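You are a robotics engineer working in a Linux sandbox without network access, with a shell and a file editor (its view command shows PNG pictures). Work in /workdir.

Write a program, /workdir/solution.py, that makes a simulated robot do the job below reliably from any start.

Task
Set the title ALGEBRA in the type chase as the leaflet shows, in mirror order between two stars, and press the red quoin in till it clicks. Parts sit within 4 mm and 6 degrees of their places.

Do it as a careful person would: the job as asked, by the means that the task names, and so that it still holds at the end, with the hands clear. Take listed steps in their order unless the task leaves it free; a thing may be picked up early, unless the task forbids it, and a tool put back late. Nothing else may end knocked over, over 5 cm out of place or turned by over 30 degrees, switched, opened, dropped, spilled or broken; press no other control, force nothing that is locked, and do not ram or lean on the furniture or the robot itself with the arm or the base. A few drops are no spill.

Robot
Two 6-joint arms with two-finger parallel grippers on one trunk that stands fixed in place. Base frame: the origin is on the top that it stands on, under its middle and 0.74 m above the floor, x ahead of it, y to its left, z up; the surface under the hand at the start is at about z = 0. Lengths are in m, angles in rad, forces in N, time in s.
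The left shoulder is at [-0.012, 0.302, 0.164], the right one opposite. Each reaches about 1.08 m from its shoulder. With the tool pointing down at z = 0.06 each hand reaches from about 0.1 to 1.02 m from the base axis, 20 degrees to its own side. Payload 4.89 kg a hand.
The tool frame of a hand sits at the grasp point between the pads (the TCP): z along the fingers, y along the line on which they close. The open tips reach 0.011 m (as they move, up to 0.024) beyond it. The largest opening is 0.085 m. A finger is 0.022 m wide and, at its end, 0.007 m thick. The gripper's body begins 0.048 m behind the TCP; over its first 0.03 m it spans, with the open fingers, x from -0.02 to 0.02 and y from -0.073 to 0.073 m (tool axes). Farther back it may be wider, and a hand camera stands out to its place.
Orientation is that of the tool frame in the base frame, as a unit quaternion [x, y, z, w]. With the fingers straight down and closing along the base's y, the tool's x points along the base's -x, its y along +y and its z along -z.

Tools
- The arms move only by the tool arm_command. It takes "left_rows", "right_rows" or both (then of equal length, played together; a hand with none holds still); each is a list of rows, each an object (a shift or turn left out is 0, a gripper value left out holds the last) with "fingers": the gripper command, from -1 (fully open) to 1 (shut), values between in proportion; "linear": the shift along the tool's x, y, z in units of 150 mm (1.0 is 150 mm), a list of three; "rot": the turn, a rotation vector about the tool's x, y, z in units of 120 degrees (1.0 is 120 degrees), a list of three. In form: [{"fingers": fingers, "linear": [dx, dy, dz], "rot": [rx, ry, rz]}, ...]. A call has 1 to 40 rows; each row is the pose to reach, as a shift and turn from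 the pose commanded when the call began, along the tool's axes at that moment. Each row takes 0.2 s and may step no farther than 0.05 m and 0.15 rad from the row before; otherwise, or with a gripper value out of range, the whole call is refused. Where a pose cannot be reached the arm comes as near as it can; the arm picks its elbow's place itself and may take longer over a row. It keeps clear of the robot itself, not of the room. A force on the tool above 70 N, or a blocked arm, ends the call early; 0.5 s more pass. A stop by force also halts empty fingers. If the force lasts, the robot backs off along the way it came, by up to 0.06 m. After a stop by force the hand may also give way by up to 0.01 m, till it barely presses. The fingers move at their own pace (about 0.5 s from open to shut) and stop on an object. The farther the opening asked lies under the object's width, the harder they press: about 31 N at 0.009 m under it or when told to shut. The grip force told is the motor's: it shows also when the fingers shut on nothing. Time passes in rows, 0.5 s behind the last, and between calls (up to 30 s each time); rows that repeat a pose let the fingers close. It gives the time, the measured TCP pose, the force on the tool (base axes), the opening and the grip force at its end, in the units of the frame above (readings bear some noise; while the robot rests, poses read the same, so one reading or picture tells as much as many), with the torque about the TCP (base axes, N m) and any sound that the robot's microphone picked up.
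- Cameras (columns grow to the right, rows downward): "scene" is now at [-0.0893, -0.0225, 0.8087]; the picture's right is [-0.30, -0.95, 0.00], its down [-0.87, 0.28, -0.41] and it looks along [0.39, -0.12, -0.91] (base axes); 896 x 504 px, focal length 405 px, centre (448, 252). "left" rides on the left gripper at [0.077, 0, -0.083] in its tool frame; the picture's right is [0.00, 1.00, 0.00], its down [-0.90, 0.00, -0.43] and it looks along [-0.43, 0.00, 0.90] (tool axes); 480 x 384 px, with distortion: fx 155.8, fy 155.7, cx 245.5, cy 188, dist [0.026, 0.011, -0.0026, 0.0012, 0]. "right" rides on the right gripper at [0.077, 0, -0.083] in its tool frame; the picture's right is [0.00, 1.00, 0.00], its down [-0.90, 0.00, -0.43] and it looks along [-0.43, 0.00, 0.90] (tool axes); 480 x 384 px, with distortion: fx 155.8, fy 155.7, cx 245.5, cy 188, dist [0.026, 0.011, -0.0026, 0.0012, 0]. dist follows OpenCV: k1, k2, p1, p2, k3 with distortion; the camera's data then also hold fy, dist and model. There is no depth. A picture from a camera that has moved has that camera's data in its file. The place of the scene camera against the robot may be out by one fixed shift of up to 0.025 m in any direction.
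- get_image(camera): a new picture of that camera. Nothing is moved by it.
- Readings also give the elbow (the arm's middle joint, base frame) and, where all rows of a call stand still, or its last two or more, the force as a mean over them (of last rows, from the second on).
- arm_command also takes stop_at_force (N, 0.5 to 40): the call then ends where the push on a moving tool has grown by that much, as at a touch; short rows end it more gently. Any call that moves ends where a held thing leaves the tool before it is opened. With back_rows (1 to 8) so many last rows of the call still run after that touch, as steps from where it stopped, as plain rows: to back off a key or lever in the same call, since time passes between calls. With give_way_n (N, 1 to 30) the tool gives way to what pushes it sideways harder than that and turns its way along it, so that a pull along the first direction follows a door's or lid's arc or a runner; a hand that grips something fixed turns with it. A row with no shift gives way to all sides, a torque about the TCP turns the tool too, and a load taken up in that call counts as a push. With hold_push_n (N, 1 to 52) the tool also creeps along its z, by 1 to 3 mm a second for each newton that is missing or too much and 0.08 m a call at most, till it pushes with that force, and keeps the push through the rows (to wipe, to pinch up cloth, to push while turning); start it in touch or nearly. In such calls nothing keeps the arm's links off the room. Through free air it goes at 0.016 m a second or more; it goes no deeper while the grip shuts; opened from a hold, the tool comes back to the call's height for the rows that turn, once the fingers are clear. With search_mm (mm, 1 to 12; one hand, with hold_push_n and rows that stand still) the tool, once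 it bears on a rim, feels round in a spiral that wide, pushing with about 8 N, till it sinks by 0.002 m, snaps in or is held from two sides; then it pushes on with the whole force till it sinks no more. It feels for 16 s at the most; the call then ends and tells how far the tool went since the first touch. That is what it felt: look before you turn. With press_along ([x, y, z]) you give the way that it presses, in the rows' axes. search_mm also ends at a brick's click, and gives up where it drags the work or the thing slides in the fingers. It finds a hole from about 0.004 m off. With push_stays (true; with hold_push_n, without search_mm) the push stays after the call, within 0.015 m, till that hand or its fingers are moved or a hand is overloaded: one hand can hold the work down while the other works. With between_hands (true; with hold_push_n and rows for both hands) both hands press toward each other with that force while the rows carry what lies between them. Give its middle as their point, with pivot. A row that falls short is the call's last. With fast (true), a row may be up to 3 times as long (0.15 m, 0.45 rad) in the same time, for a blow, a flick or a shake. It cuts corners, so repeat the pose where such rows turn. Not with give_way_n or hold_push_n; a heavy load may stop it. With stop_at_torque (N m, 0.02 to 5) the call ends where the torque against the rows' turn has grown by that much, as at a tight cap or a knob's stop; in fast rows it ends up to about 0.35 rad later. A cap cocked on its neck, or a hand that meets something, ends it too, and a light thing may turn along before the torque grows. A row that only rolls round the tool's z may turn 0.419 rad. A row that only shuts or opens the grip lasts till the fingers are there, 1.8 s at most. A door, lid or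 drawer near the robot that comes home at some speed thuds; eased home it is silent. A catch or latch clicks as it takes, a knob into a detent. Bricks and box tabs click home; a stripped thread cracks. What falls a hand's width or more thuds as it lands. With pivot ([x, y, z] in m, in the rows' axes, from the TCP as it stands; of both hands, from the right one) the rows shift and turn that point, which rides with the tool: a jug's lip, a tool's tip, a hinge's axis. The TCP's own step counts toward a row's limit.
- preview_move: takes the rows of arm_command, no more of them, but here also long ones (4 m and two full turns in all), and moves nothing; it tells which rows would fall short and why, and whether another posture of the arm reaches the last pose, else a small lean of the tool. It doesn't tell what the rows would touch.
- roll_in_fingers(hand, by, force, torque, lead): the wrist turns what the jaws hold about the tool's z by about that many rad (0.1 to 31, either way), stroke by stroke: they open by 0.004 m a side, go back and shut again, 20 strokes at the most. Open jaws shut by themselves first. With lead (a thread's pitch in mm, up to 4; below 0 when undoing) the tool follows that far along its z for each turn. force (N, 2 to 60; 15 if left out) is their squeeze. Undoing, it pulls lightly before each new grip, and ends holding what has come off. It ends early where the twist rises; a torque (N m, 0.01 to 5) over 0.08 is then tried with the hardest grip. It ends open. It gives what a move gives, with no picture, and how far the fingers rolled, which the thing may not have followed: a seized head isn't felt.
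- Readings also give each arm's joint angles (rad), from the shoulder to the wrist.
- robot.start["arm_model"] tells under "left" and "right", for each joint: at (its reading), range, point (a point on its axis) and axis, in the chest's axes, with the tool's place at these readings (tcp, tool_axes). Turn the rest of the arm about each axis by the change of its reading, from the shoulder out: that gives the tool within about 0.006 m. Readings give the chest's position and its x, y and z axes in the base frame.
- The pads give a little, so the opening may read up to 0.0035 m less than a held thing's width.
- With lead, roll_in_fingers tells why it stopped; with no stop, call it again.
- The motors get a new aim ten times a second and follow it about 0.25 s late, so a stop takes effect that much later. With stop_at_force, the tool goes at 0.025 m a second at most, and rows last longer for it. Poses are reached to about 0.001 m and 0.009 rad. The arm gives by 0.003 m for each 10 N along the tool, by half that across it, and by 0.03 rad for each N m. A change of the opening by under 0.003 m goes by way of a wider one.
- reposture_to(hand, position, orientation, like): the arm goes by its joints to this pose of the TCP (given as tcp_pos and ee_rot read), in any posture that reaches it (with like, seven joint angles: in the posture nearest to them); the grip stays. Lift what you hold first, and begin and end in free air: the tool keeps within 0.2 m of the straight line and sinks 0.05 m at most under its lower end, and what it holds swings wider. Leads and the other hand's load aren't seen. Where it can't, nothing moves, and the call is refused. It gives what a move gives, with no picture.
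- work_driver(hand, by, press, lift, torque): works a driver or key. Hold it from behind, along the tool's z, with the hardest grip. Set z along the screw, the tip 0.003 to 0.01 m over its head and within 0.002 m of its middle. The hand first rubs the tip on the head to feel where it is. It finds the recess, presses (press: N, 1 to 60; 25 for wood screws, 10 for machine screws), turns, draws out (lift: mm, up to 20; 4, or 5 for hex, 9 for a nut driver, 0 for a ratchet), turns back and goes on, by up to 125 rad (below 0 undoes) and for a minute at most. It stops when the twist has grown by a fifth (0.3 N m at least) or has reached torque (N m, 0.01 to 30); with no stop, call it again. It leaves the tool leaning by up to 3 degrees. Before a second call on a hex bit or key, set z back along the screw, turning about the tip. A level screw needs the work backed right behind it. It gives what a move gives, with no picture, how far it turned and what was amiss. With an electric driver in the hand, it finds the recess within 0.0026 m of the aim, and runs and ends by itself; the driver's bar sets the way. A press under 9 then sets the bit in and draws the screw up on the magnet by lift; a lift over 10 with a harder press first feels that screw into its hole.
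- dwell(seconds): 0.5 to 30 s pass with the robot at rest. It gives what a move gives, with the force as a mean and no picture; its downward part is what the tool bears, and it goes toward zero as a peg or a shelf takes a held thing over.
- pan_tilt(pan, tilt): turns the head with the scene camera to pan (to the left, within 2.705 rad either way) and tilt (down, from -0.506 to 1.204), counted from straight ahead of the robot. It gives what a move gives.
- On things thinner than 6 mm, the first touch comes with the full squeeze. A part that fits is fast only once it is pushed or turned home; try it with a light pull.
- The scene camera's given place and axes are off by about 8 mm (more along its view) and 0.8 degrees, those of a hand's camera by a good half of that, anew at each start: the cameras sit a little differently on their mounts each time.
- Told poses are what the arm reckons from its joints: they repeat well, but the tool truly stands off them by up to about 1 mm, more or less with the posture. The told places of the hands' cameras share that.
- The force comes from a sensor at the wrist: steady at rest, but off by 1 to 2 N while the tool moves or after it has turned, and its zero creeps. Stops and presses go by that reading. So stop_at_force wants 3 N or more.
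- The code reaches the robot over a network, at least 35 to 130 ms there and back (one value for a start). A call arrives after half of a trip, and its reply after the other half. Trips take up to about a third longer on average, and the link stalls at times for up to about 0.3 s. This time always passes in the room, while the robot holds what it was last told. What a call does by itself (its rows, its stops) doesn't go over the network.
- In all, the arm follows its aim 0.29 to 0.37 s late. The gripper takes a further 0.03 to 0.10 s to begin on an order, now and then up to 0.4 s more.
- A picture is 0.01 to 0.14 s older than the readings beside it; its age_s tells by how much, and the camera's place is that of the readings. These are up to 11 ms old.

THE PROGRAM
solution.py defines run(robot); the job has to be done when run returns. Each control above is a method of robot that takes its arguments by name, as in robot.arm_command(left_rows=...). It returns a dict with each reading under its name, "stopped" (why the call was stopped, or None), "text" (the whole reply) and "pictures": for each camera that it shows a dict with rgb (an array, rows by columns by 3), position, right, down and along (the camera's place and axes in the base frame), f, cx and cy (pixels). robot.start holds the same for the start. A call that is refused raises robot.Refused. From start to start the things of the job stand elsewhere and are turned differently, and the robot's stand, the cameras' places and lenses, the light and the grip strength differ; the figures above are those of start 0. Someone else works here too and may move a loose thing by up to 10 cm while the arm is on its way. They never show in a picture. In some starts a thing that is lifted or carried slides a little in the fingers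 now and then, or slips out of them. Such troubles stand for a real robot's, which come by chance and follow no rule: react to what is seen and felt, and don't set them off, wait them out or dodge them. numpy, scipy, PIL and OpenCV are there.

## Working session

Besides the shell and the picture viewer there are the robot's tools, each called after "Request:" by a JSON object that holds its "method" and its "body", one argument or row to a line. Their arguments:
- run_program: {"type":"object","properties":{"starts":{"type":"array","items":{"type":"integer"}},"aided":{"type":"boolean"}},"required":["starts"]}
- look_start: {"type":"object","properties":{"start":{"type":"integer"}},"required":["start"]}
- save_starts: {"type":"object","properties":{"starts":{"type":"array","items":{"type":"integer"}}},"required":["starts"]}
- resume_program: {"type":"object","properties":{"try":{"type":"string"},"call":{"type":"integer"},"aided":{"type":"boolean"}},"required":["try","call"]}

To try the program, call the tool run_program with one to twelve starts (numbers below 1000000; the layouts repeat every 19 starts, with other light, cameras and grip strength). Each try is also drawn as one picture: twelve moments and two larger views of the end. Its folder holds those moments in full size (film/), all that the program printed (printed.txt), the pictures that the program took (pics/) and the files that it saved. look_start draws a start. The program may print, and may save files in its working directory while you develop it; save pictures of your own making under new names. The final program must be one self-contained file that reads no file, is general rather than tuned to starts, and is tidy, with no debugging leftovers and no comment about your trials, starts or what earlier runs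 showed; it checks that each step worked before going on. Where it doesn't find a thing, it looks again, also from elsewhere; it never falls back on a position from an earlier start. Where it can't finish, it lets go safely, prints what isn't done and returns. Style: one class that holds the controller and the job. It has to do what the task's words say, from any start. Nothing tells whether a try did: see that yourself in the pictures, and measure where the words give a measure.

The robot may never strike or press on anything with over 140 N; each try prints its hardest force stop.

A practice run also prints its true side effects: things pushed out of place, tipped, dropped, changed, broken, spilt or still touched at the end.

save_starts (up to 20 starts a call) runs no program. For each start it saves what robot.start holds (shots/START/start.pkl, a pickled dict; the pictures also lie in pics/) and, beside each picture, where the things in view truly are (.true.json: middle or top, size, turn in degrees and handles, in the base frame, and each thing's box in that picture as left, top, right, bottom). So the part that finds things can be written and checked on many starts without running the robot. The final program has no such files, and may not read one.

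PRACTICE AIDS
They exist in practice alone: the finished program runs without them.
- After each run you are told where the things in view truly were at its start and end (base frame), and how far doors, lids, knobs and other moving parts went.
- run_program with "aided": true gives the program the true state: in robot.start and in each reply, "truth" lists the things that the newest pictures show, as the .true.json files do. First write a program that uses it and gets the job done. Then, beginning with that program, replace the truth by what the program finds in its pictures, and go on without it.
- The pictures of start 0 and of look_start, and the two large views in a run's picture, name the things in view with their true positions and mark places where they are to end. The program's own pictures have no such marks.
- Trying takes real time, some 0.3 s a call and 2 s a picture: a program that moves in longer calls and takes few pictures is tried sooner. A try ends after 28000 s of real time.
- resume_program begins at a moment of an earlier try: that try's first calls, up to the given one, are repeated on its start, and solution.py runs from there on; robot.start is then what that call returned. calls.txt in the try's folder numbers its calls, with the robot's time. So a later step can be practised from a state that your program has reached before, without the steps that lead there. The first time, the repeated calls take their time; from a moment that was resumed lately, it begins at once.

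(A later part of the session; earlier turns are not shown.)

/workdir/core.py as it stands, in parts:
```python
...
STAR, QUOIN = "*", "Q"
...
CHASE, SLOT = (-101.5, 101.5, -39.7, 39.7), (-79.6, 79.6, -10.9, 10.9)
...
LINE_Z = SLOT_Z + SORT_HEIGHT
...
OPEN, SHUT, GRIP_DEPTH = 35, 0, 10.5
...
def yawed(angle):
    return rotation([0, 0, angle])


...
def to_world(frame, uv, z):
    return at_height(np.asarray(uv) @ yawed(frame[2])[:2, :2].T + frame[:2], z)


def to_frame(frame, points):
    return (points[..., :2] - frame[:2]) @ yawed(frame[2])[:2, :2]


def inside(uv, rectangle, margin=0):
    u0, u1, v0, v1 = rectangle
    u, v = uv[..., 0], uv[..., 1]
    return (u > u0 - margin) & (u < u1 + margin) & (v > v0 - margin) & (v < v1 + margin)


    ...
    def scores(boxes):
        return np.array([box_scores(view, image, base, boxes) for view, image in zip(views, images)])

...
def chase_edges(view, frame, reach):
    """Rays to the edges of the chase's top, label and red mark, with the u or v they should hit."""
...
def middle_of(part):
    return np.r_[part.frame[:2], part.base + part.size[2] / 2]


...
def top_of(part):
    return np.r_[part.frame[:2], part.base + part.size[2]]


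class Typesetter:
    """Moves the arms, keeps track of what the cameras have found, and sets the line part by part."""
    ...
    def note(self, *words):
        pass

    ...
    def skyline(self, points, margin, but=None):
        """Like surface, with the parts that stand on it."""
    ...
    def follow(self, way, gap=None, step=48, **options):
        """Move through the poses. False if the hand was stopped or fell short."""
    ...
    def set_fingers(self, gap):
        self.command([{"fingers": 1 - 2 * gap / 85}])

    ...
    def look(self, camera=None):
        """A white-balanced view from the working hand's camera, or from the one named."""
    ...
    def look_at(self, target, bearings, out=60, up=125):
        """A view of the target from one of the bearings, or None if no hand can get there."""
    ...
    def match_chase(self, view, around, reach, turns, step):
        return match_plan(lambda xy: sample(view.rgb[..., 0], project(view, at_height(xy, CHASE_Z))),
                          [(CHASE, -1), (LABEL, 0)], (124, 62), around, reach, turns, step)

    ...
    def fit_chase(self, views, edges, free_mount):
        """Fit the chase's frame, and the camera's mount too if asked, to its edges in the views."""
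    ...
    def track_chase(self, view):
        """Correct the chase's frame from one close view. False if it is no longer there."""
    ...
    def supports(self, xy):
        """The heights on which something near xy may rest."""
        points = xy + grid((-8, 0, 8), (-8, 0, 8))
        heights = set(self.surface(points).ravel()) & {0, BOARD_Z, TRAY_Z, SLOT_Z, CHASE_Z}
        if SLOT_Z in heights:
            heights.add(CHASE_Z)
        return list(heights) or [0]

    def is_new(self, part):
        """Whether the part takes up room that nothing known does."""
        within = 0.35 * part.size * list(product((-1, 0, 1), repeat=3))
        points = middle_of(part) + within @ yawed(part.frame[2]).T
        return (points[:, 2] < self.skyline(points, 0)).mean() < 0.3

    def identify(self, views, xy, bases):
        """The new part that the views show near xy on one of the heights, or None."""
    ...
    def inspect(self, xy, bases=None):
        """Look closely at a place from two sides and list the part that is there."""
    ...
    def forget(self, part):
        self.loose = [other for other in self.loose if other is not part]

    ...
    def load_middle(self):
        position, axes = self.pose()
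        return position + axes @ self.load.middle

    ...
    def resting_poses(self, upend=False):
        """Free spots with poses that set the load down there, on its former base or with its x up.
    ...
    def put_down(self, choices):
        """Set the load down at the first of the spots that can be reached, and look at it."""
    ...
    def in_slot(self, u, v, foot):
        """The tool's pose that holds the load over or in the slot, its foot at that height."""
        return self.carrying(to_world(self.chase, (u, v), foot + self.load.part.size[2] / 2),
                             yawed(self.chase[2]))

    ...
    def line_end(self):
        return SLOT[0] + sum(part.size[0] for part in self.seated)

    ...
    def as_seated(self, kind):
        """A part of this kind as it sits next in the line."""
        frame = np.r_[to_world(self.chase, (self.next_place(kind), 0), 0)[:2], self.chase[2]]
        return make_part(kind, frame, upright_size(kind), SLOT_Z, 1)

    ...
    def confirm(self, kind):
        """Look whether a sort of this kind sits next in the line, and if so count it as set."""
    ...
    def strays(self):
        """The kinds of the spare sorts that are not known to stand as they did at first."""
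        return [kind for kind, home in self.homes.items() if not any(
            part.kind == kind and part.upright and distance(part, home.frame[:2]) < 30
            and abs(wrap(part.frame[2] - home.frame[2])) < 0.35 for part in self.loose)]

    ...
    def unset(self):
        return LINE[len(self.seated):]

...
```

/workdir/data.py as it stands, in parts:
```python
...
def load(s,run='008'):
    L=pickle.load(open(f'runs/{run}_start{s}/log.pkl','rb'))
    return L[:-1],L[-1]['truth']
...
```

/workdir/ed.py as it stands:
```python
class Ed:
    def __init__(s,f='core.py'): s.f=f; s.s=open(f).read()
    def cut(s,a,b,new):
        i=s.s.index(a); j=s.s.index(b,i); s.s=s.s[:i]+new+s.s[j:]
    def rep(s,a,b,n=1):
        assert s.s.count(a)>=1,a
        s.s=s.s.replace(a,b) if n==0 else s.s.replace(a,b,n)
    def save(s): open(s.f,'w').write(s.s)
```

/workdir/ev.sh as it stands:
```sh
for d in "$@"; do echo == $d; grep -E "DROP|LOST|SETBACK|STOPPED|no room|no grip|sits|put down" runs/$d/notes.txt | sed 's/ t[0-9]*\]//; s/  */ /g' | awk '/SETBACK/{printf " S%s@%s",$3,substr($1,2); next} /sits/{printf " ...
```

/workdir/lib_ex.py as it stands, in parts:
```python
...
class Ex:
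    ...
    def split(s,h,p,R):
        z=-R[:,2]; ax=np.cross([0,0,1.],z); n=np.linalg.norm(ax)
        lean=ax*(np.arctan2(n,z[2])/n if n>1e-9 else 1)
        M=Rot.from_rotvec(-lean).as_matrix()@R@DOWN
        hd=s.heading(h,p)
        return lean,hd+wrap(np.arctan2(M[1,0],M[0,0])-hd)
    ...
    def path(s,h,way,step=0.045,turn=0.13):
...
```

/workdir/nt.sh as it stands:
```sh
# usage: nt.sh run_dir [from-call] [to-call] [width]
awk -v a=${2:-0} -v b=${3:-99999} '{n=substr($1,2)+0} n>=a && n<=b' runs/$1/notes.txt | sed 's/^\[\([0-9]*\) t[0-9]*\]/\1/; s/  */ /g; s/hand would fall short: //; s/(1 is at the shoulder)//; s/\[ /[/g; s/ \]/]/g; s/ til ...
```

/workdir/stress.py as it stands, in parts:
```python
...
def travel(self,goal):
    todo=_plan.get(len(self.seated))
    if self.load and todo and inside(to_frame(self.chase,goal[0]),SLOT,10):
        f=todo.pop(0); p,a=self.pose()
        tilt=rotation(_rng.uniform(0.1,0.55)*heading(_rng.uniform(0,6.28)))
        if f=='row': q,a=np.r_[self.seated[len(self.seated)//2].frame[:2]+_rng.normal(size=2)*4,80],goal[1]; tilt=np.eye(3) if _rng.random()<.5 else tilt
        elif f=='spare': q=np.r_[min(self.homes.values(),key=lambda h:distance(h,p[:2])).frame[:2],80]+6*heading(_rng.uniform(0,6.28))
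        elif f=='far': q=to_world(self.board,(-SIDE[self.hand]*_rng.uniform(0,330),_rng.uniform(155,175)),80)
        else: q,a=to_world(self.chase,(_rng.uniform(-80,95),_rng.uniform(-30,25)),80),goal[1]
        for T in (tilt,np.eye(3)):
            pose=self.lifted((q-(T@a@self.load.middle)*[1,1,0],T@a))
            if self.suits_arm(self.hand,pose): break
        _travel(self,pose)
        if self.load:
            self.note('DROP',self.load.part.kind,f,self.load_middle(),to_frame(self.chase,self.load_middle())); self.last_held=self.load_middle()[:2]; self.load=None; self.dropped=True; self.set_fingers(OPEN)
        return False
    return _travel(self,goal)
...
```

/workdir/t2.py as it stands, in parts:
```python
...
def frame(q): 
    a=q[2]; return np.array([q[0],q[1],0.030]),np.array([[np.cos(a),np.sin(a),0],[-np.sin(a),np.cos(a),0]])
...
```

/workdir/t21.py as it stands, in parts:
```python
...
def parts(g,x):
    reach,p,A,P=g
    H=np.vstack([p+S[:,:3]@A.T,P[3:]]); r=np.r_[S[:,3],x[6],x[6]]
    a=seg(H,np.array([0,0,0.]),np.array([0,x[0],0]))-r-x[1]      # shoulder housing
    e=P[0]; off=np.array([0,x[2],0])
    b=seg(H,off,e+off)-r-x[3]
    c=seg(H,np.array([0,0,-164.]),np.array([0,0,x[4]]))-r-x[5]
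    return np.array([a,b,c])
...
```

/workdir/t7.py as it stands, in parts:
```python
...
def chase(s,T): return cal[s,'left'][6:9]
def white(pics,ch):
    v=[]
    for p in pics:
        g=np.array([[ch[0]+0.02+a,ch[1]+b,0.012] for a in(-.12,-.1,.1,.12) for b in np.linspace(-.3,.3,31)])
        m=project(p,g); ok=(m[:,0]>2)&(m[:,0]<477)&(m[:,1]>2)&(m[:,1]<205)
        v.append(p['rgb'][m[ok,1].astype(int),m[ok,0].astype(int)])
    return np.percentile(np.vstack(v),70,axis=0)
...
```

View /workdir/v/a.png

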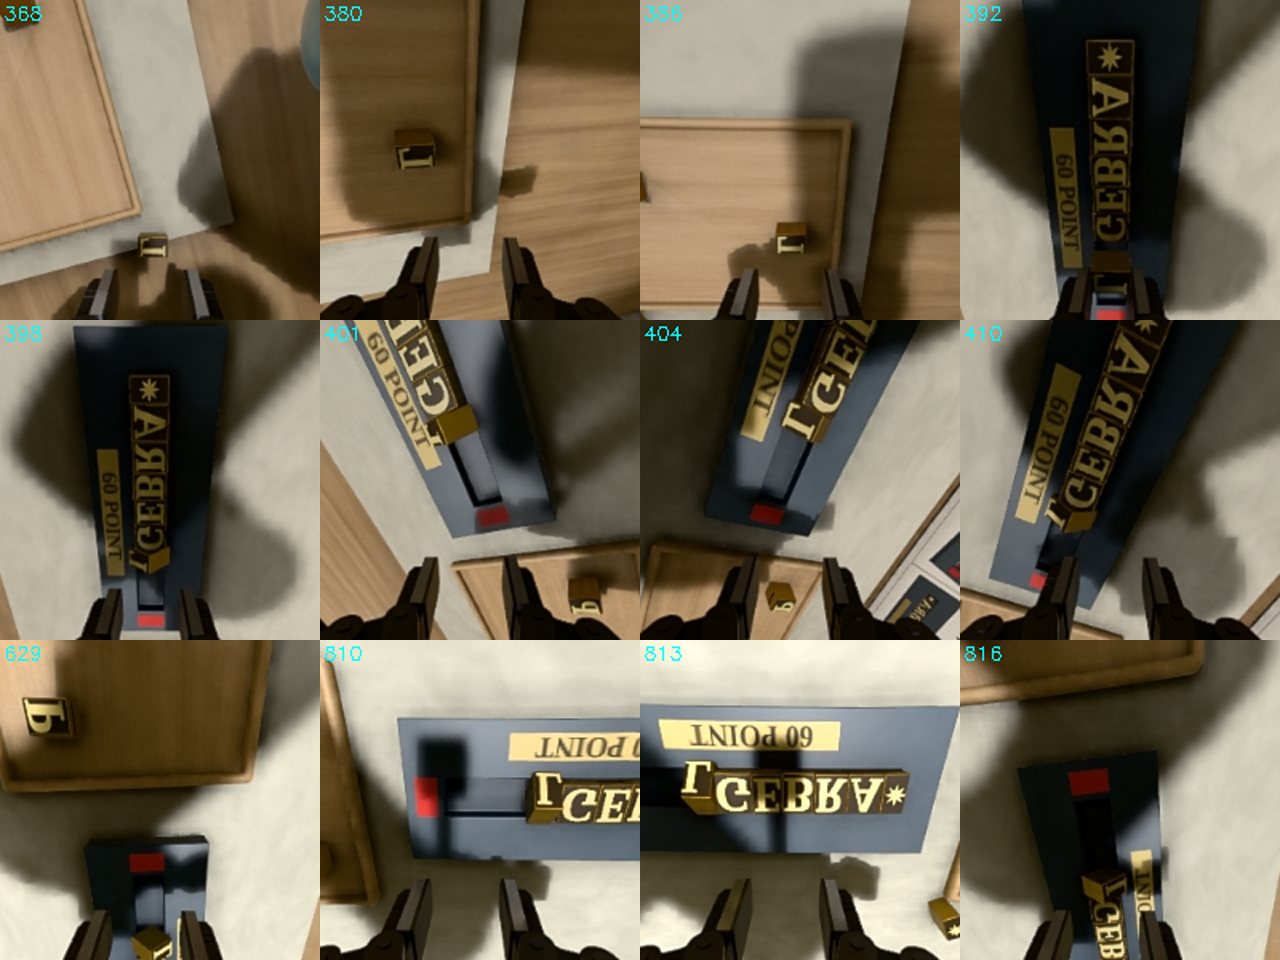

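```bash
cd /workdir && cat > rj.py <<'EOF'
"""Views of a run from its pictures and json files alone."""
import glob,json,cv2,pickle,os,numpy as np,core
from types import SimpleNamespace
from scipy.spatial.transform import Rotation
np.set_printoptions(suppress=True,precision=2,linewidth=200)
CAM=np.array([[0,1,0],[-0.9,0,-0.43],[-0.43,0,0.9]]); CAM=CAM/np.linalg.norm(CAM,axis=1,keepdims=True)
def setup(run,chase):
    calls=[int(l.split()[0]) for l in open(f'runs/{run}/calls.txt') if 'get_image' in l]
    fs=sorted((f for f in glob.glob(f'runs/{run}/pics/*.png') if not os.path.basename(f).startswith('000')),key=lambda f:int(os.path.basename(f).split('_')[0]))
    files=dict(zip(calls,fs))
    start=pickle.load(open('runs/020_start2/rec.pkl','rb'))[0][2]
    class R:
        n=0
        def get_image(s,camera):
            f=files[s.n]; return {'pictures':{camera:{**json.load(open(f[:-4]+'.json')),'rgb':cv2.imread(f)[...,::-1]}}}
    r=R(); r.start=start; t=core.Typesetter(r); t.chase=np.array(chase,float); t.board=np.r_[core.to_world(t.chase,(0,20),0)[:2],t.chase[2]]
    def view(n,held=False):
        n=max(k for k in files if k<=n); r.n=n; t.hand=files[n].split('_')[-1][:-4]; j=json.load(open(files[n][:-4]+'.json'))
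        A=np.array([j['right'],j['down'],j['along']]).T@CAM; A=Rotation.from_matrix(A)
        t.state={t.hand+'_tcp_pos':np.array(j['position'])-A.apply(core.CAMERA)/1000,t.hand+'_ee_rot':A.as_quat(),t.hand+'_finger_gap':0.035}
        t.load=held or None; v=t.look(); t.load=None; v.n=n; return v
    for hand in ('left','right'):
        ns=[n for n in calls if hand in files[n] and n<42]
        views=[view(n) for n in ns]
        frames=[t.match_chase(v,t.chase,40,t.chase[2]+np.radians(np.arange(-4,5)),1)[1] for v in views]
        x,good,count=t.fit_chase(views,[core.chase_edges(*p,4) for p in zip(views,frames)],True)
        t.chase,t.mount[hand]=x[:3],x[6:]; t.white[hand]=np.median([v.white for v in views],0)
    return t,view
EOF
cat > t52.py <<'EOF'
from rj import *
t,view=setup('021_start1008',(337,23,-np.pi/2)); print(t.chase)
t.note=lambda *w: print('  ',*[f"{x:.2f}" if isinstance(x,(float,np.floating)) else x for x in w])
for k in '*ARBEG': t.seated.append(t.as_seated(k))
xy=t.as_seated('L').frame[:2]; print(xy)
for a,b in ((407,410),(401,404),(623,626),(810,813)):
    print(a,b); p=t.identify([view(a),view(b)],xy,t.supports(xy)); print(p and (p.kind,p.frame,p.size,p.base))
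EOF
python3 t52.py; cat t45.py
```

```text
[337.37  23.07  -1.57]
[337.43  -2.98]
407 410
   face [337.43  -2.98] L 0.71 [330.5  -2.4  43. ] 265.00
   boxes 0.42 [34 13 21]@20 0.42 [34 21 13]@30 0.64 [23 21 19]@22 0.70 [23 21 13]@31
None
401 404
   face [337.43  -2.98] L 0.67 [329.96  -2.46  43.  ] 267.58
   boxes 0.30 [34 21 13]@24 0.35 [34 21 13]@30 0.68 [23 21 13]@21 0.52 [23 17 21]@30
None
623 626
   face [337.43  -2.98] L 0.67 [328.78  -2.23  43.  ] 277.61
   boxes 0.32 [13 21 34]@20 0.27 [13 21 34]@31 0.69 [23 17 21]@22 0.65 [23 21 13]@31
None
810 813
   face [337.43  -2.98] L 0.69 [328.99  -2.96  43.  ] 264.03
   boxes 0.35 [13 21 34]@23 0.39 [13 21 34]@30 0.78 [23 17 21]@22 0.74 [23 21 13]@30
(None, array([334.89,  -2.2 ,   3.03]), array([23. , 17. , 21.1]), np.float64(22.417130403849974))
import pickle,glob,re,numpy as np
# resting poses after every drop or slip
for d in sorted(glob.glob('runs/01[2-9]_*')+glob.glob('runs/02*')):
    try: log=pickle.load(open(d+'/rec.pkl','rb'))
    except Exception: continue
    seen=set()
    for n,l in enumerate(log):
        if l[0]!='get_image': continue
        for x in l[2].get('truth') or []:
            if not x['name'].startswith(('brass','star','quoin')): continue
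            h=1000*(x['foot_top_z'][1]-x['foot_top_z'][0]); k=(x['name'],tuple(np.round(np.array(x['centre'])*200)))
            if min(abs(h-1000*np.array(x['size'])))>2.1 and x['centre'][2]<0.06 and k not in seen:
                seen.add(k); print(d[5:],n,x['name'],x['centre'],x['tilt'],x['foot_top_z'])
```

```bash
cd /workdir && cat > e53.py <<'EOF'
from ed import Ed
e=Ed()
e.cut('''            # The chase's label, its red mark and the line look''','''            if score > least and self.is_new(part):''','''            score = scores.mean() - 0.14 * self.may_be_illusion(part)
''')
e.rep('''    def identify(self, views, xy, bases):''','''    def may_be_illusion(self, part):
        """Whether the part lies by the chase's label, its red mark or the line, which resemble parts."""
        uv, free_slot = to_frame(self.chase, part.frame), (self.line_end() + 3, SLOT[1] - 4, *SLOT[2:])
        return part.base < LINE_Z and inside(uv, CHASE, 5) and not inside(uv, free_slot)

    def identify(self, views, xy, bases):''')
e.rep('''f"{s.mean():.2f} {p.size.astype(int)}@{p.base:.0f}" for s, p in fits''','''f"{s.mean():.2f} {p.size.astype(int)}@{p.base:.0f}{'?' * int(self.may_be_illusion(p))}{'x' * (not self.is_new(p))}" for s, p in fits''')
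e.rep('''    def search_line(self):
        """Look for a part that lies on the line and hides some of its faces."""
        middle = to_world(self.chase, ((SLOT[0] + self.line_end()) / 2, 0), LINE_Z)
        view = self.look_at(middle, self.chase[2] + np.array([-0.5, 0.5]) * np.pi, 30)
''','''    def look_at_line(self):
        middle = to_world(self.chase, ((SLOT[0] + self.line_end()) / 2, 0), LINE_Z)
        return self.look_at(middle, self.chase[2] + np.array([-0.5, 0.5]) * np.pi, 30)

    def search_line(self):
        """Look for a part that lies on the line and hides some of its faces."""
        view = self.look_at_line()
''')
e.rep("self.confirm(kind)):","self.confirm(kind, self.look())):")
e.cut('''    def confirm(self, kind):''','''            if view and self.track_chase(view):''','''    def confirm(self, kind, view):
        """Count a sort of this kind as set if the view, or a closer one, shows it next in the line."""
        for side in (0, 1, -1):
            if side:
                view = self.look_at(top_of(self.as_seated(kind)), [self.chase[2] + side * np.pi / 2])
''')
e.rep('''    def set_part(self, part):
        """Take an upright part to its place in the line."""
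''','''    def proofread(self):
        """Check the line from the left. Sorts after one that has left its place count as loose again."""
        view, sorts, self.seated = self.look_at_line(), self.seated, []
        if all(self.confirm(sort.kind, view) for sort in sorts):
            return True
        self.loose += reversed(sorts[len(self.seated) + 1:])
        return False

    def set_part(self, part):
        """Take an upright part to its place in the line."""
        if part.kind == QUOIN and not self.proofread():
            return False
''')
e.rep("        self.dropped = False\n","        self.drops = 0\n")
e.rep("            self.last_held, self.load, self.dropped = self.load_middle()[:2], None, True\n","            self.last_held, self.load = self.load_middle()[:2], None\n            self.drops += 1\n")
e.rep("self.dropped","self.drops",0)
e.rep('''        if self.strays():
            print("Not done: spare sorts that may be out of place:", " ".join(self.strays()))
''','''        if self.strays():
            print("Not done: spare sorts that may be out of place:", " ".join(self.strays()))
        if self.drops:
            print("Times that a part slipped out of the fingers:", self.drops)
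''')
e.save()
EOF
python3 e53.py && sed -i 's/self.dropped=True/self.drops+=1/' stress.py && python3 t52.py && cat > stress2.py <<'EOF'


# ---- dev stress: drops into the slot, looks at the empty slot, a sort that is only believed to be set
_rng=np.random.default_rng()
_todo=set(_rng.choice(np.arange(0,10),5,replace=False).tolist())
_fake={int(_rng.integers(5,9))}
_enter=Typesetter.enter_slot
def enter_slot(self,u):
    n=len(self.seated)
    if n in _todo:
        _todo.discard(n)
        p,a=self.in_slot(u+_rng.uniform(-1,3),_rng.choice([-1,1])*_rng.uniform(1.5,7),LINE_Z+_rng.uniform(3,8))
        self.follow([(p,a)])
        if self.load:
            self.note('DROP',self.load.part.kind,'slot',to_frame(self.chase,self.load_middle())); self.last_held=self.load_middle()[:2]; self.load=None; self.drops+=1; self.set_fingers(OPEN)
        return False
    return _enter(self,u)
Typesetter.enter_slot=enter_slot
_insert=Typesetter.insert
def insert(self):
    n=len(self.seated)
    if n in _fake:
        _fake.clear(); kind=self.load.part.kind; self.note('DROP fake seat',kind)
        if self.put_down(self.resting_poses()):
            self.loose.pop(); self.seated.append(self.as_seated(kind)); return True
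        return False
    ok=_insert(self)
    if ok and self.unset() and n not in _seen:
        _seen.add(n); self.note('EMPTY look'); p=self.inspect(self.as_seated(self.unset()[0]).frame[:2])
        if p: self.note('DROP FALSE part',p.kind,to_frame(self.chase,p.frame)-(self.line_end(),0),p.size,p.base); self.forget(p)
    return ok
_seen=set()
Typesetter.insert=insert
EOF
cat core.py dev.py stress2.py > solution.py && python3 -c "import solution"
```

```text
[337.37  23.07  -1.57]
[337.43  -2.98]
407 410
   face [337.43  -2.98] L 0.71 [330.5  -2.4  43. ] 265.00
   boxes 0.42 [34 13 21]@20?x 0.42 [34 21 13]@30?x 0.64 [23 21 19]@22x 0.70 [23 21 13]@31x
None
401 404
   face [337.43  -2.98] L 0.67 [329.96  -2.46  43.  ] 267.58
   boxes 0.30 [34 21 13]@24?x 0.35 [34 21 13]@30?x 0.68 [23 21 13]@21x 0.52 [23 17 21]@30
None
623 626
   face [337.43  -2.98] L 0.67 [328.78  -2.23  43.  ] 277.61
   boxes 0.32 [13 21 34]@20 0.27 [13 21 34]@31? 0.69 [23 17 21]@22 0.65 [23 21 13]@31
(None, array([335.12,  -2.45,   0.07]), array([23. , 17. , 21.1]), np.float64(21.873822599605514))
810 813
   face [337.43  -2.98] L 0.69 [328.99  -2.96  43.  ] 264.03
   boxes 0.35 [13 21 34]@23?x 0.39 [13 21 34]@30? 0.78 [23 17 21]@22 0.74 [23 21 13]@30x
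(None, array([334.89,  -2.2 ,   3.03]), array([23. , 17. , 21.1]), np.float64(22.417130403849974))
```

```bash
cd /workdir && cat > e54.py <<'EOF'
from ed import Ed
e=Ed()
e.cut('''    def is_new(self, part):''','''    def identify(self, views''','''    def in_free_slot(self, part):
        return inside(to_frame(self.chase, part.frame), (self.line_end() + 3, SLOT[1] - 4, *SLOT[2:]))

    def is_new(self, part):
        """Whether the part takes up room that nothing known does; one askew in the slot overlaps more."""
        within = 0.35 * part.size * list(product((-1, 0, 1), repeat=3))
        points = middle_of(part) + within @ yawed(part.frame[2]).T
        return (points[:, 2] < self.skyline(points, 0)).mean() < (0.5 if self.in_free_slot(part) else 0.3)

    def may_be_illusion(self, part):
        """Whether the part lies by the chase's label, its red mark or the line, which resemble parts."""
        on_chase = part.base < LINE_Z and inside(to_frame(self.chase, part.frame), CHASE, 5)
        return on_chase and not self.in_free_slot(part)

''')
e.save()
EOF
python3 e54.py && python3 t52.py && cat core.py dev.py stress2.py > solution.py && python3 -c "import solution"
```

```text
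[337.37  23.07  -1.57]
[337.43  -2.98]
407 410
   face [337.43  -2.98] L 0.71 [330.5  -2.4  43. ] 265.00
   boxes 0.42 [34 13 21]@20?x 0.42 [34 21 13]@30?x 0.64 [23 21 19]@22 0.70 [23 21 13]@31
(None, array([336.06,   0.69,   2.89]), array([23. , 21.1, 13. ]), np.float64(30.84276557325779))
401 404
   face [337.43  -2.98] L 0.67 [329.96  -2.46  43.  ] 267.58
   boxes 0.30 [34 21 13]@24?x 0.35 [34 21 13]@30?x 0.68 [23 21 13]@21 0.52 [23 17 21]@30
(None, array([338.73,  -0.36,   0.2 ]), array([23. , 21.1, 13. ]), np.float64(20.60260461550137))
623 626
   face [337.43  -2.98] L 0.67 [328.78  -2.23  43.  ] 277.61
   boxes 0.32 [13 21 34]@20 0.27 [13 21 34]@31? 0.69 [23 17 21]@22 0.65 [23 21 13]@31
(None, array([335.12,  -2.45,   0.07]), array([23. , 17. , 21.1]), np.float64(21.873822599605514))
810 813
   face [337.43  -2.98] L 0.69 [328.99  -2.96  43.  ] 264.03
   boxes 0.35 [13 21 34]@23?x 0.39 [13 21 34]@30? 0.78 [23 17 21]@22 0.74 [23 21 13]@30
(None, array([334.89,  -2.2 ,   3.03]), array([23. , 17. , 21.1]), np.float64(22.417130403849974))
```

Request:
{"method": "run_program", "body": {
  "starts": [17,14,12,1],
  "aided": true
}}

```text
start 17: the program ran to its end; ended at 1925 s after 1370 calls; force stops 0; side effects: none; picture: runs/022_start17/film.png
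truly, at the start (base frame, m): star ornament middle [0.443, -0.198, 0.024], turned -138.0 degrees; brass a letter middle [0.313, -0.241, 0.028], turned -122.0 degrees; brass r letter middle [0.451, -0.3, 0.024], turned 30.0 degrees; brass b letter middle [0.434, -0.064, 0.024], turned 113.0 degrees; brass e letter middle [0.396, -0.34, 0.012], turned 55.0 degrees; brass g letter middle [0.422, 0.106, 0.024], turned 166.0 degrees; brass l letter middle [0.223, -0.079, 0.024], turned 81.0 degrees; brass a letter middle [0.226, 0.112, 0.024], turned 101.0 degrees; star ornament middle [0.26, -0.051, 0.024], turned 47.0 degrees; quoin middle [0.32, -0.133, 0.033], turned -71.0 degrees; leaflet middle [0.637, 0.062, 0.133], turned -86.0 degrees; type chase middle [0.337, 0.023, 0.021], turned -90.0 degrees; brass p letter middle [0.381, -0.147, 0.028], turned -92.0 degrees; cream work board middle [0.357, 0.023, 0.011], turned -90.0 degrees; brass f letter middle [0.313, 0.193, 0.028], turned -90.0 degrees; blue paste cloth middle [0.282, -0.62, 0.027], its own corners [[0.344, -0.62, 0.015], [0.302, -0.696, 0.006], [0.351, -0.654, 0.006], [0.242, -0.529, 0.001]], 20% lying open
truly, at the end (base frame, m): star ornament middle [0.337, 0.097, 0.032], turned -90.0 degrees; brass a letter middle [0.337, -0.02, 0.032], turned -91.0 degrees; brass r letter middle [0.337, 0.064, 0.032], turned -90.0 degrees; brass b letter middle [0.337, 0.047, 0.032], turned -90.0 degrees; brass e letter middle [0.337, 0.031, 0.032], turned -90.0 degrees; brass g letter middle [0.337, 0.014, 0.032], turned -90.0 degrees; brass l letter middle [0.337, -0.003, 0.032], turned -90.0 degrees; brass a letter middle [0.337, 0.081, 0.032], turned -90.0 degrees; star ornament middle [0.337, -0.035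, 0.032], turned -91.0 degrees; quoin middle [0.337, -0.05, 0.037], turned -90.0 degrees; yellow duster middle [0.514, -0.643, 0.024], its own corners [[0.421, -0.615, 0.007], [0.455, -0.665, 0.006], [0.565, -0.721, 0.006], [0.52, -0.542, 0.016]], 25% lying open; rag tray middle [0.387, -0.632, 0.007], turned -90.0 degrees; blue paste cloth middle [0.282, -0.62, 0.027], its own corners [[0.344, -0.62, 0.015], [0.302, -0.696, 0.006], [0.351, -0.654, 0.006], [0.242, -0.529, 0.001]], 20% lying open; brass f letter middle [0.313, 0.193, 0.028], turned -90.0 degrees; brass p letter middle [0.381, -0.147, 0.028], turned -92.0 degrees
The line is set and the quoin has clicked.
Times that a part slipped out of the fingers: 11
calls 1370 pics 358 t 1925 cpu 183

start 14: the program ran to its end; ended at 5073 s after 3625 calls; force stops 0; side effects: none; picture: runs/022_start14/film.png
truly, at the start (base frame, m): star ornament middle [0.441, -0.328, 0.024], turned 134.0 degrees; brass a letter middle [0.467, -0.089, 0.024], turned -72.0 degrees; brass r letter middle [0.235, -0.049, 0.024], turned -54.0 degrees; brass b letter middle [0.433, 0.038, 0.024], turned -104.0 degrees; brass e letter middle [0.253, -0.352, 0.024], turned -54.0 degrees; brass g letter middle [0.435, -0.011, 0.024], turned 29.0 degrees; brass l letter middle [0.256, 0.241, 0.024], turned 18.0 degrees; brass a letter middle [0.357, 0.144, 0.028], turned 136.0 degrees; star ornament middle [0.394, 0.275, 0.012], turned -94.0 degrees; quoin middle [0.316, -0.231, 0.033], turned 53.0 degrees; leaflet middle [0.635, -0.081, 0.133], turned -93.0 degrees; brass f letter middle [0.313, 0.093, 0.028], turned -90.0 degrees; brass p letter middle [0.381, -0.247, 0.028], turned -92.0 degrees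; cream work board middle [0.357, -0.077, 0.011], turned -90.0 degrees; type chase middle [0.337, -0.077, 0.021], turned -90.0 degrees
truly, at the end (base frame, m): star ornament middle [0.335, -0.003, 0.032], turned -91.0 degrees; brass a letter middle [0.334, -0.12, 0.032], turned -91.0 degrees; brass r letter middle [0.335, -0.036, 0.032], turned -91.0 degrees; brass b letter middle [0.334, -0.053, 0.032], turned -91.0 degrees; brass e letter middle [0.334, -0.068, 0.032], turned -91.0 degrees; brass g letter middle [0.334, -0.086, 0.032], turned -91.0 degrees; brass l letter middle [0.334, -0.102, 0.032], turned -91.0 degrees; brass a letter middle [0.335, -0.018, 0.032], turned -91.0 degrees; star ornament middle [0.333, -0.135, 0.032], turned -92.0 degrees; quoin middle [0.316, -0.231, 0.033], turned 53.0 degrees; brass p letter middle [0.381, -0.247, 0.028], turned -92.0 degrees; yellow duster middle [0.514, -0.743, 0.024], its own corners [[0.421, -0.715, 0.007], [0.455, -0.765, 0.006], [0.565, -0.821, 0.006], [0.52, -0.642, 0.016]], 25% lying open
Not done: still to be set: * Q
Times that a part slipped out of the fingers: 6
calls 3625 pics 992 t 5073 cpu 775

start 12: the program ran to its end; ended at 3707 s after 2844 calls; force stops 0; side effects: none; picture: runs/022_start12/film.png
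truly, at the start (base frame, m): star ornament middle [0.273, -0.028, 0.024], turned 169.0 degrees; brass a letter middle [0.423, -0.015, 0.024], turned 176.0 degrees; brass r letter middle [0.235, -0.112, 0.024], turned 179.0 degrees; brass b letter middle [0.222, -0.067, 0.024], turned 63.0 degrees; brass e letter middle [0.442, -0.277, 0.024], turned -10.0 degrees; brass g letter middle [0.425, 0.257, 0.024], turned 148.0 degrees; brass l letter middle [0.464, -0.18, 0.024], turned 69.0 degrees; brass a letter middle [0.405, 0.038, 0.024], turned -129.0 degrees; star ornament middle [0.318, 0.222, 0.028], turned 94.0 degrees; quoin middle [0.297, -0.261, 0.033], turned 165.0 degrees; leaflet middle [0.644, -0.103, 0.133], turned -88.0 degrees; brass f letter middle [0.313, 0.093, 0.028], turned -90.0 degrees; brass p letter middle [0.381, -0.247, 0.028], turned -92.0 degrees; cream work board middle [0.357, -0.077, 0.011], turned -90.0 degrees; type chase middle [0.337, -0.077, 0.021], turned -90.0 degrees
truly, at the end (base frame, m): star ornament middle [0.339, -0.003, 0.032], turned -90.0 degrees; brass a letter middle [0.339, -0.019, 0.032], turned -90.0 degrees; brass r letter middle [0.339, -0.036, 0.032], turned -90.0 degrees; brass b letter middle [0.397, -0.086, 0.024], turned 22.0 degrees; brass e letter middle [0.339, -0.069, 0.032], turned -90.0 degrees; brass g letter middle [0.446, 0.202, 0.024], turned -23.0 degrees; brass l letter middle [0.339, -0.1, 0.032], turned -91.0 degrees; brass a letter middle [0.241, -0.146, 0.024], turned 33.0 degrees; star ornament middle [0.339, -0.135, 0.036], turned -78.0 degrees; quoin middle [0.297, -0.261, 0.033], turned 165.0 degrees; brass p letter middle [0.381, -0.247, 0.028], turned -92.0 degrees; yellow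 duster middle [0.513, -0.743, 0.024], its own corners [[0.42, -0.715, 0.007], [0.454, -0.765, 0.006], [0.565, -0.822, 0.006], [0.52, -0.642, 0.016]], 25% lying open
Not done: still to be set: * Q
Times that a part slipped out of the fingers: 17
calls 2844 pics 830 t 3707 cpu 611

start 1: the program ran to its end; ended at 2015 s after 1494 calls; force stops 0; side effects: none; picture: runs/022_start1/film.png
truly, at the start (base frame, m): star ornament middle [0.242, -0.064, 0.024], turned -55.0 degrees; brass a letter middle [0.34, -0.273, 0.028], turned 68.0 degrees; brass r letter middle [0.284, -0.348, 0.012], turned -161.0 degrees; brass b letter middle [0.231, 0.027, 0.024], turned -133.0 degrees; brass e letter middle [0.469, -0.059, 0.024], turned 49.0 degrees; brass g letter middle [0.406, 0.353, 0.024], turned -43.0 degrees; brass l letter middle [0.271, 0.361, 0.024], turned 74.0 degrees; brass a letter middle [0.259, 0.097, 0.024], turned 136.0 degrees; star ornament middle [0.435, 0.159, 0.024], turned 115.0 degrees; quoin middle [0.358, -0.22, 0.033], turned -29.0 degrees; leaflet middle [0.626, -0.028, 0.133], turned -89.0 degrees; brass p letter middle [0.381, -0.147, 0.028], turned -92.0 degrees; brass f letter middle [0.313, 0.193, 0.028], turned -90.0 degrees; type chase middle [0.337, 0.023, 0.021], turned -90.0 degrees; cream work board middle [0.357, 0.023, 0.011], turned -90.0 degrees
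truly, at the end (base frame, m): star ornament middle [0.34, 0.097, 0.032], turned -89.0 degrees; brass a letter middle [0.34, -0.273, 0.028], turned 68.0 degrees; brass r letter middle [0.34, 0.064, 0.032], turned -89.0 degrees; brass b letter middle [0.341, 0.048, 0.032], turned -89.0 degrees; brass e letter middle [0.341, 0.031, 0.032], turned -89.0 degrees; brass g letter middle [0.386, 0.303, 0.028], turned 0.0 degrees; brass l letter middle [0.343, 0.009, 0.033], turned -179.0 degrees; brass a letter middle [0.34, 0.082, 0.032], turned -89.0 degrees; star ornament middle [0.435, 0.159, 0.024], turned 115.0 degrees; quoin middle [0.358, -0.22, 0.033], turned -29.0 degrees; yellow duster middle [0.513, -0.643, 0.024], its own corners [[0.42, -0.615, 0.007], [0.454, -0.665, 0.006], [0.565, -0.722, 0.006], [0.52, -0.542, 0.016]], 25% lying open; rag tray middle [0.387, -0.632, 0.007], turned -90.0 degrees; blue paste cloth middle [0.282, -0.62, 0.027], its own corners [[0.343, -0.62, 0.015], [0.302, -0.696, 0.006], [0.351, -0.654, 0.006], [0.242, -0.529, 0.001]], 20% lying open; brass f letter middle [0.313, 0.193, 0.028], turned -90.0 degrees; brass p letter middle [0.381, -0.147, 0.028], turned -92.0 degrees
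Not done: still to be set: L A * Q
Times that a part slipped out of the fingers: 5
calls 1494 pics 430 t 2014 cpu 286
```

```bash
cd /workdir; sh ev.sh 022_start17 022_start14 022_start12 022_start1
```

```text
== 022_start17

154 DROP * slot [-70.26 -4.62] | *- *- *- S1@170 put
206 LOST None [417.5 101.7 101.6] 0.00 | S2@206 *+
275 LOST A [224.2 114.3 92.2] 0.00 | S1@275
318 LOST A [ 311.2 -244.1 96.3] 0.00 | S2@318 A+
384 LOST R [ 453.7 -298.5 92.4] 0.00 | S1@384 R+
451 DROP B slot [-22.6 -6.11] | B- B- B- S1@466
498 LOST None [336.6 43.1 77.6] 0.00 | S2@498 S3@536 put put B+ put E+
714 DROP G slot [12.13 3.38] | G- G- G- S1@729 put put G+
823 LOST L [275.1 -45.4 99.3] 0.00 | S1@823 put
892 DROP L slot [28.2 -4.09] | L- L- L- S2@907 put put L+
1003 DROP fake seat A | put put put *+
1079 DROP FALSE part Q [15.33 0.03] [34. 21.1 13.9] 20.01 | *- *+ A- A+ R- R+ B- B+ E+ G+ L+ A- A- A- S1@1100 put A+
1173 DROP FALSE part Q [24.34 1.18] [34. 13.9 21.1] 20.02 | *+ *- *+ A+ R+ B+ E+ G+ L+ A+ *+
1214 DROP Q slot [73.57 3.4 ] | S2@1222 S3@1267 put put *- *+ A- A+ R+ B+ E+ G+ L+ A+ *+
== 022_start14
 *+
179 DROP A slot [-55.03 3.21] | A- A- A- S1@194 put A+ R+
290 DROP B slot [-21.81 -6.06] | B- B- B- S1@305
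338 LOST None [334.7 -54.3 79. ] 0.00 | S2@338 S3@376 put put S4@479 nogrip@654 S5@655 S6@680 S7@705 S8@730 S9@968 S10@993 S11@1018 S12@1043 put put put put put put put put put put put put put put put put put put put put put put put put S13@1342 put put put put put put put put put put put put put put put put put put put put put put put put B+ put E+ G+ put
1559 DROP fake seat L | put
1580 DROP A slot [46.34 -1.78] | A- A- A- S1@1596 put put A+
1689 DROP FALSE part Q [21.2 2.84] [34. 21.1 13.9] 30.10 | put
1724 DROP * slot [60.01 -4.89] | *- *- *+
1740 DROP FALSE part Q [15.63 1.14] [34. 21.1 13.9] 20.06 | *- *+ A- A+ R- R- R- S1@1755 S2@1784 put S3@1837 put S4@1893 S5@2062 put nogrip@2122 S6@2123 put R+ B+ E+ S7@2237 S8@2319 put G+
2574 DROP L slot [30.76 5.97] | L- L- L- S9@2590 put S10@2640 put put L+ A+ *+ *- *+ A- A+ R- R+ B+ E- E- E- S11@2793 put S12@2840 put E+ G+ L+ A+ S13@3147 S14@3310 S15@3470
== 022_start12
 *+ A+
200 DROP R slot [-36.66 2.55] | R- R- R- S1@215
247 LOST None [338.1 -41.5 79.9] 0.00 | S2@247
288 LOST None [336.4 -45.1 84. ] 0.00 | S3@288 put put R+
394 DROP B slot [-21.42 5.47] | B- B- B- S1@409
442 LOST None [338.4 -56.8 80.3] 0.00 | S2@442 put B+
539 DROP E slot [-4.84 5.15] | E- E- E- S1@554
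587 LOST None [336.9 -79.1 80. ] 0.00 | S2@587
629 LOST None [336.2 -83.5 79.2] 0.00 | S3@629
672 LOST None [339.3 -77.5 80.6] 0.00 | S4@672
836 LOST None [339.2 -76.5 81.4] 0.00 | S5@836 S6@874
928 LOST None [338.6 -75.2 80.7] 0.00 | S7@928 S8@966 put S9@1192 S10@1236 S11@1261 S12@1286 put put E+
1582 DROP fake seat G | put L+
1627 DROP A slot [44.43 -3.85] | A- A- A- S1@1642
1681 LOST None [ 338.8 -121.8 79.2] 0.00 | S2@1681
1720 LOST None [ 337.4 -122.4 84.8] 0.00 | S3@1720 put A+
1791 DROP FALSE part Q [22.82 3.11] [34. 21.1 13.9] 30.08 |
1806 DROP * slot [59.95 -2.96] | *- *- *- S1@1822 put S2@1866 S3@1898 S4@1923 nogrip@2098 S5@2099
2133 LOST None [ 337.1 -134.3 78.9] 0.00 | S6@2133 S7@2158 S8@2183 nogrip@2426 S9@2427 nogrip@2460 S10@2461
2494 LOST None [ 336.8 -132.8 79.4] 0.00 | S11@2494 S12@2519 S13@2748 nogrip@2781 S14@2782 nogrip@2816 S15@2817
== 022_start1
 *+ A+ put
231 DROP R slot [-36.16 3.19] | R- R- R- S1@247 put put R+ B+
366 DROP E slot [-4.7 1.89] | E- E- E- S1@381
413 LOST None [335.7 30.8 80.3] 0.00 | S2@413 put put E+
521 DROP fake seat G | put put
560 DROP L slot [28.28 5.28] | L- L- L- S1@575 nogrip@614 S2@615 S3@640 S4@665 S5@820 S6@845 S7@870 S8@895 S9@1109 S10@1134 S11@1159 S12@1184 nogrip@1408 S13@1409 put
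1443 LOST None [374.9 -3. 102.7] 0.00 | S14@1443 S15@1468
```

```bash
cd /workdir && sh nt.sh 022_start14 285 660 190 | grep -v -E "^[0-9]+ (track|preview)" | head -90
```

```text
286 gripped 21.10 21.10 [0.07 0.39 0.]
289 refit B 0.62 [-0.61 0.99 -0.81] | true B off [1.1 -1.1 0.] yaw 0
290 DROP B slot [-21.81 -6.06]
293 refit B 0.36 [5.72 -2.24 -6.93] | true B off [0.9 -2.2 3.5] yaw 0 tilt 55
293 sits B False [0. 0. 0.]
296 refit B 0.52 [3.21 -2.07 13.83] | true B off [0.8 -2. 3.5] yaw 0 tilt 55
296 sits B False [0. 0. 0.]
299 refit B 0.24 [3.1 -0.87 -11.17] | true B off [1.3 -2.4 3.5] yaw 0 tilt 55
299 sits B False [0. 0. 0.]
305 face [335.72 -52.61] L 0.75 [336.4 -42.8 43.] 90.85
305 boxes 0.34 [13 21 34]@20?x 0.36 [34 21 13]@30 0.76 [23 17 21]@20 0.70 [23 21 13]@30 | None true B off [4.3 -0.4 4.4] yaw -97 tilt 55
305 SETBACK 1
330 refind 0.86 [0. 0. 0.]
332 PICK right None [332.65 -54.57 0.13] (1.0, 0.0, 0.0, 7.0, 6.0)
334 refit None [0.86 0.64 0.6] [1.9 0.3 0.33] | true B off [2.4 -0.7 4.4] yaw -98 tilt 55
337 gripped 25.60 23.00 [0.65 0.17 3.12]
338 LOST None [334.7 -54.3 79.] 0.00
338 STOPPED stopped in row 4 (right hand): the held thing left the tool; the commanded pose is now the measured one
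338 SETBACK 2
363 refind 0.85 [0. 0. 0.]
366 line []
366 trace [342.5 -54.5] 0.47
373 face [342.5 -54.5] L 0.76 [334.49 -42.53 43.] 93.15
373 boxes 0.33 [34 21 13]@22?x 0.37 [13 21 34]@32? 0.65 [23 21 19]@24 0.68 [23 21 13]@30 | None true B off [3.6 -1.4 -1.5] yaw -94 tilt 43
374 PICK right None [332.37 -52.58 0.12] (1.0, 0.0, 0.0, 7.0, 10.5)
376 refit None [0.67 0.55 0.64] [2.96 -0.99 25.54] | true B off [3.6 -1.4 -1.5] yaw -94 tilt 43
376 SETBACK 3
401 refind 0.85 [-0.03 1.5 1.]
404 line []
404 trace [336.5 21.5] 0.45
410 face [336.5 21.5] L 0.51 [323.37 22.8 35.] 88.10
410 boxes 0.28 [34 21 13]@18?x 0.31 [34 21 13]@30?x 0.20 [21 17 23]@12 0.28 [23 21 19]@31
410 trace [584.5 141.5] 0.45
418 face [584.5 141.5] L 0.40 [575.63 141.31 23.] 287.27
418 boxes 0.15 [13 21 34]@1 0.19 [23 13 21]@0
418 trace [372.5 21.5] 0.35
424 face [372.5 21.5] L 0.35 [374.94 10.44 35.] 180.70
424 boxes 0.23 [34 21 13]@12?x 0.22 [13 21 34]@30 0.25 [23 21 16]@12?x 0.31 [23 13 21]@30
424 trace [334.5 -182.5] 0.35
431 face [334.5 -182.5] L 0.33 [320.94 -187.43 35.] 269.66
431 boxes 0.69 [34 21 13]@17?x 0.53 [34 21 13]@30? 0.41 [23 13 21]@12?x 0.26 [23 21 13]@30
431 trace [330.5 -54.5] 0.28
437 face [330.5 -54.5] L 0.75 [334.98 -42.47 43.] 93.99
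437 boxes 0.36 [34 21 13]@20?x 0.35 [13 21 34]@31 0.70 [23 21 19]@22 0.65 [23 21 19]@33 | None true B off [0.2 -0.3 3.1] yaw -105 tilt 43
438 PICK right None [335.85 -53.71 0.31] (3.0, 0.0, 0.0, 7.0, 6.0)
440 refit None [0.64 0.73 0.73] [-1.99 1.72 -15.81] | true B off [2.1 -2. 3.1] yaw -89 tilt 43
443 gripped 21.10 23.00 [1.14 0.59 3.35]
445 put down [256.5 -76.5 12.]
447 put at [0.21 0.21 2.75]
455 face [256.5 -76.5] R 0.95 [244.68 -87.4 35.] 45.08 | R true R off [1.3 -0.6 0.5] yaw -0
458 side 44.54 G 0.48 [5.03 5.83 -0.01]
461 side 224.54 A 0.84 [0.08 -2.61 -0.]
461 refit A [0.68 1.03 0.88 0.8] [-0.07 -0.62 -0.35] | true A off [0.3 -1. 0.4] yaw 90 tilt 90
462 PICK right A [257.69 2.98 3.91] (2.0, -0.6, 2.5, 7.0)
464 refit A [0.97 0.98 0.76 0.87] [0.14 0.07 -3.84] | true A off [0.2 -1. 0.4] yaw 94 tilt 90
467 gripped 17.90 18.00 [0.4 -0.05 0.65]
469 put down [236.5 -16.5 12.]
471 put at [-0.19 0.41 -0.3]
479 face [236.5 -16.5] A 0.93 [235.47 -16.21 35.] 314.73 | A true A off [0.5 0.2 0.5] yaw -1
479 SETBACK 4
504 refind 0.87 [-1.5 -0.03 1.]
507 line ['R']
513 face [335.73 -35.91] F 0.39 [326.2 -25.49 66.] 78.47
513 boxes 0.33 [13 21 34]@44 0.36 [13 21 34]@30? 0.51 [23 21 13]@45 0.65 [23 21 16]@30 | None true B off [5.9 -4. -3.] yaw -175 tilt 51
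513 trace [238.5 -16.5] 1.28
519 face [238.5 -16.5] A 0.95 [236.07 -15.84 35.] 314.53 | A true A off [-0.1 -0.2 0.5] yaw -1
519 trace [248.5 -86.5] 1.28
526 face [248.5 -86.5] R 0.94 [244.99 -87.21 35.] 45.33 | R true R off [1. -0.8 0.5] yaw -0
526 trace [432.5 -6.5] 1.17
532 face [432.5 -6.5] G 0.94 [434.08 -10.57 35.] 28.97 | G true G off [0.9 -0.4 0.5] yaw 0
532 trace [312.5 93.5] 0.87
539 face [312.5 93.5] F 0.87 [312.92 94.07 39.] 268.85 | F true F off [0.1 -1.1 0.5] yaw 1
539 trace [256.5 245.5] 0.87
545 face [256.5 245.5] L 0.93 [256. 241.42 35.] 18.78 | L true L off [-0. -0.4 0.5] yaw -1
545 trace [380.5 -248.5] 0.78
552 face [380.5 -248.5] P 0.91 [380.15 -246.19 39.] 267.77 | P true P off [0.9 -0.8 0.5] yaw 0
552 trace [318.5 -232.5] 0.69
558 face [318.5 -232.5] * 0.40 [308.63 -218.36 39.] 245.69
558 boxes 1.10 [13 21 34]@16 0.32 [23 13 21]@19 | Q true Q off [1. -0. -0.] yaw 0
558 trace [252.5 -352.5] 0.67
564 face [252.5 -352.5] E 0.87 [251.85 -351.62 35.] 306.02 | E true E off [1.2 -0.4 0.5] yaw -0
564 trace [302.5 25.5] 0.49
570 face [302.5 25.5] L 0.44 [311.11 15.53 53.] 90.99
570 boxes 0.26 [34 21 13]@17?x 0.21 [13 21 34]@32? 0.22 [23 21 19]@12?x 0.26 [23 13 21]@30
570 trace [396.5 275.5] 0.49
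577 face [396.5 275.5] * 0.89 [394.17 275.52 23.] 265.28 | * true * off [-0.2 -0.5 0.5] yaw 1
577 trace [282.5 121.5] 0.31
583 face [282.5 121.5] L 0.27 [296.69 110.31 39.] 172.99
583 boxes 0.17 [34 21 13]@16 0.14 [13 21 34]@17 0.24 [23 21 16]@16 0.24 [23 21 19]@12x
583 trace [336.5 -12.5] 0.30
```

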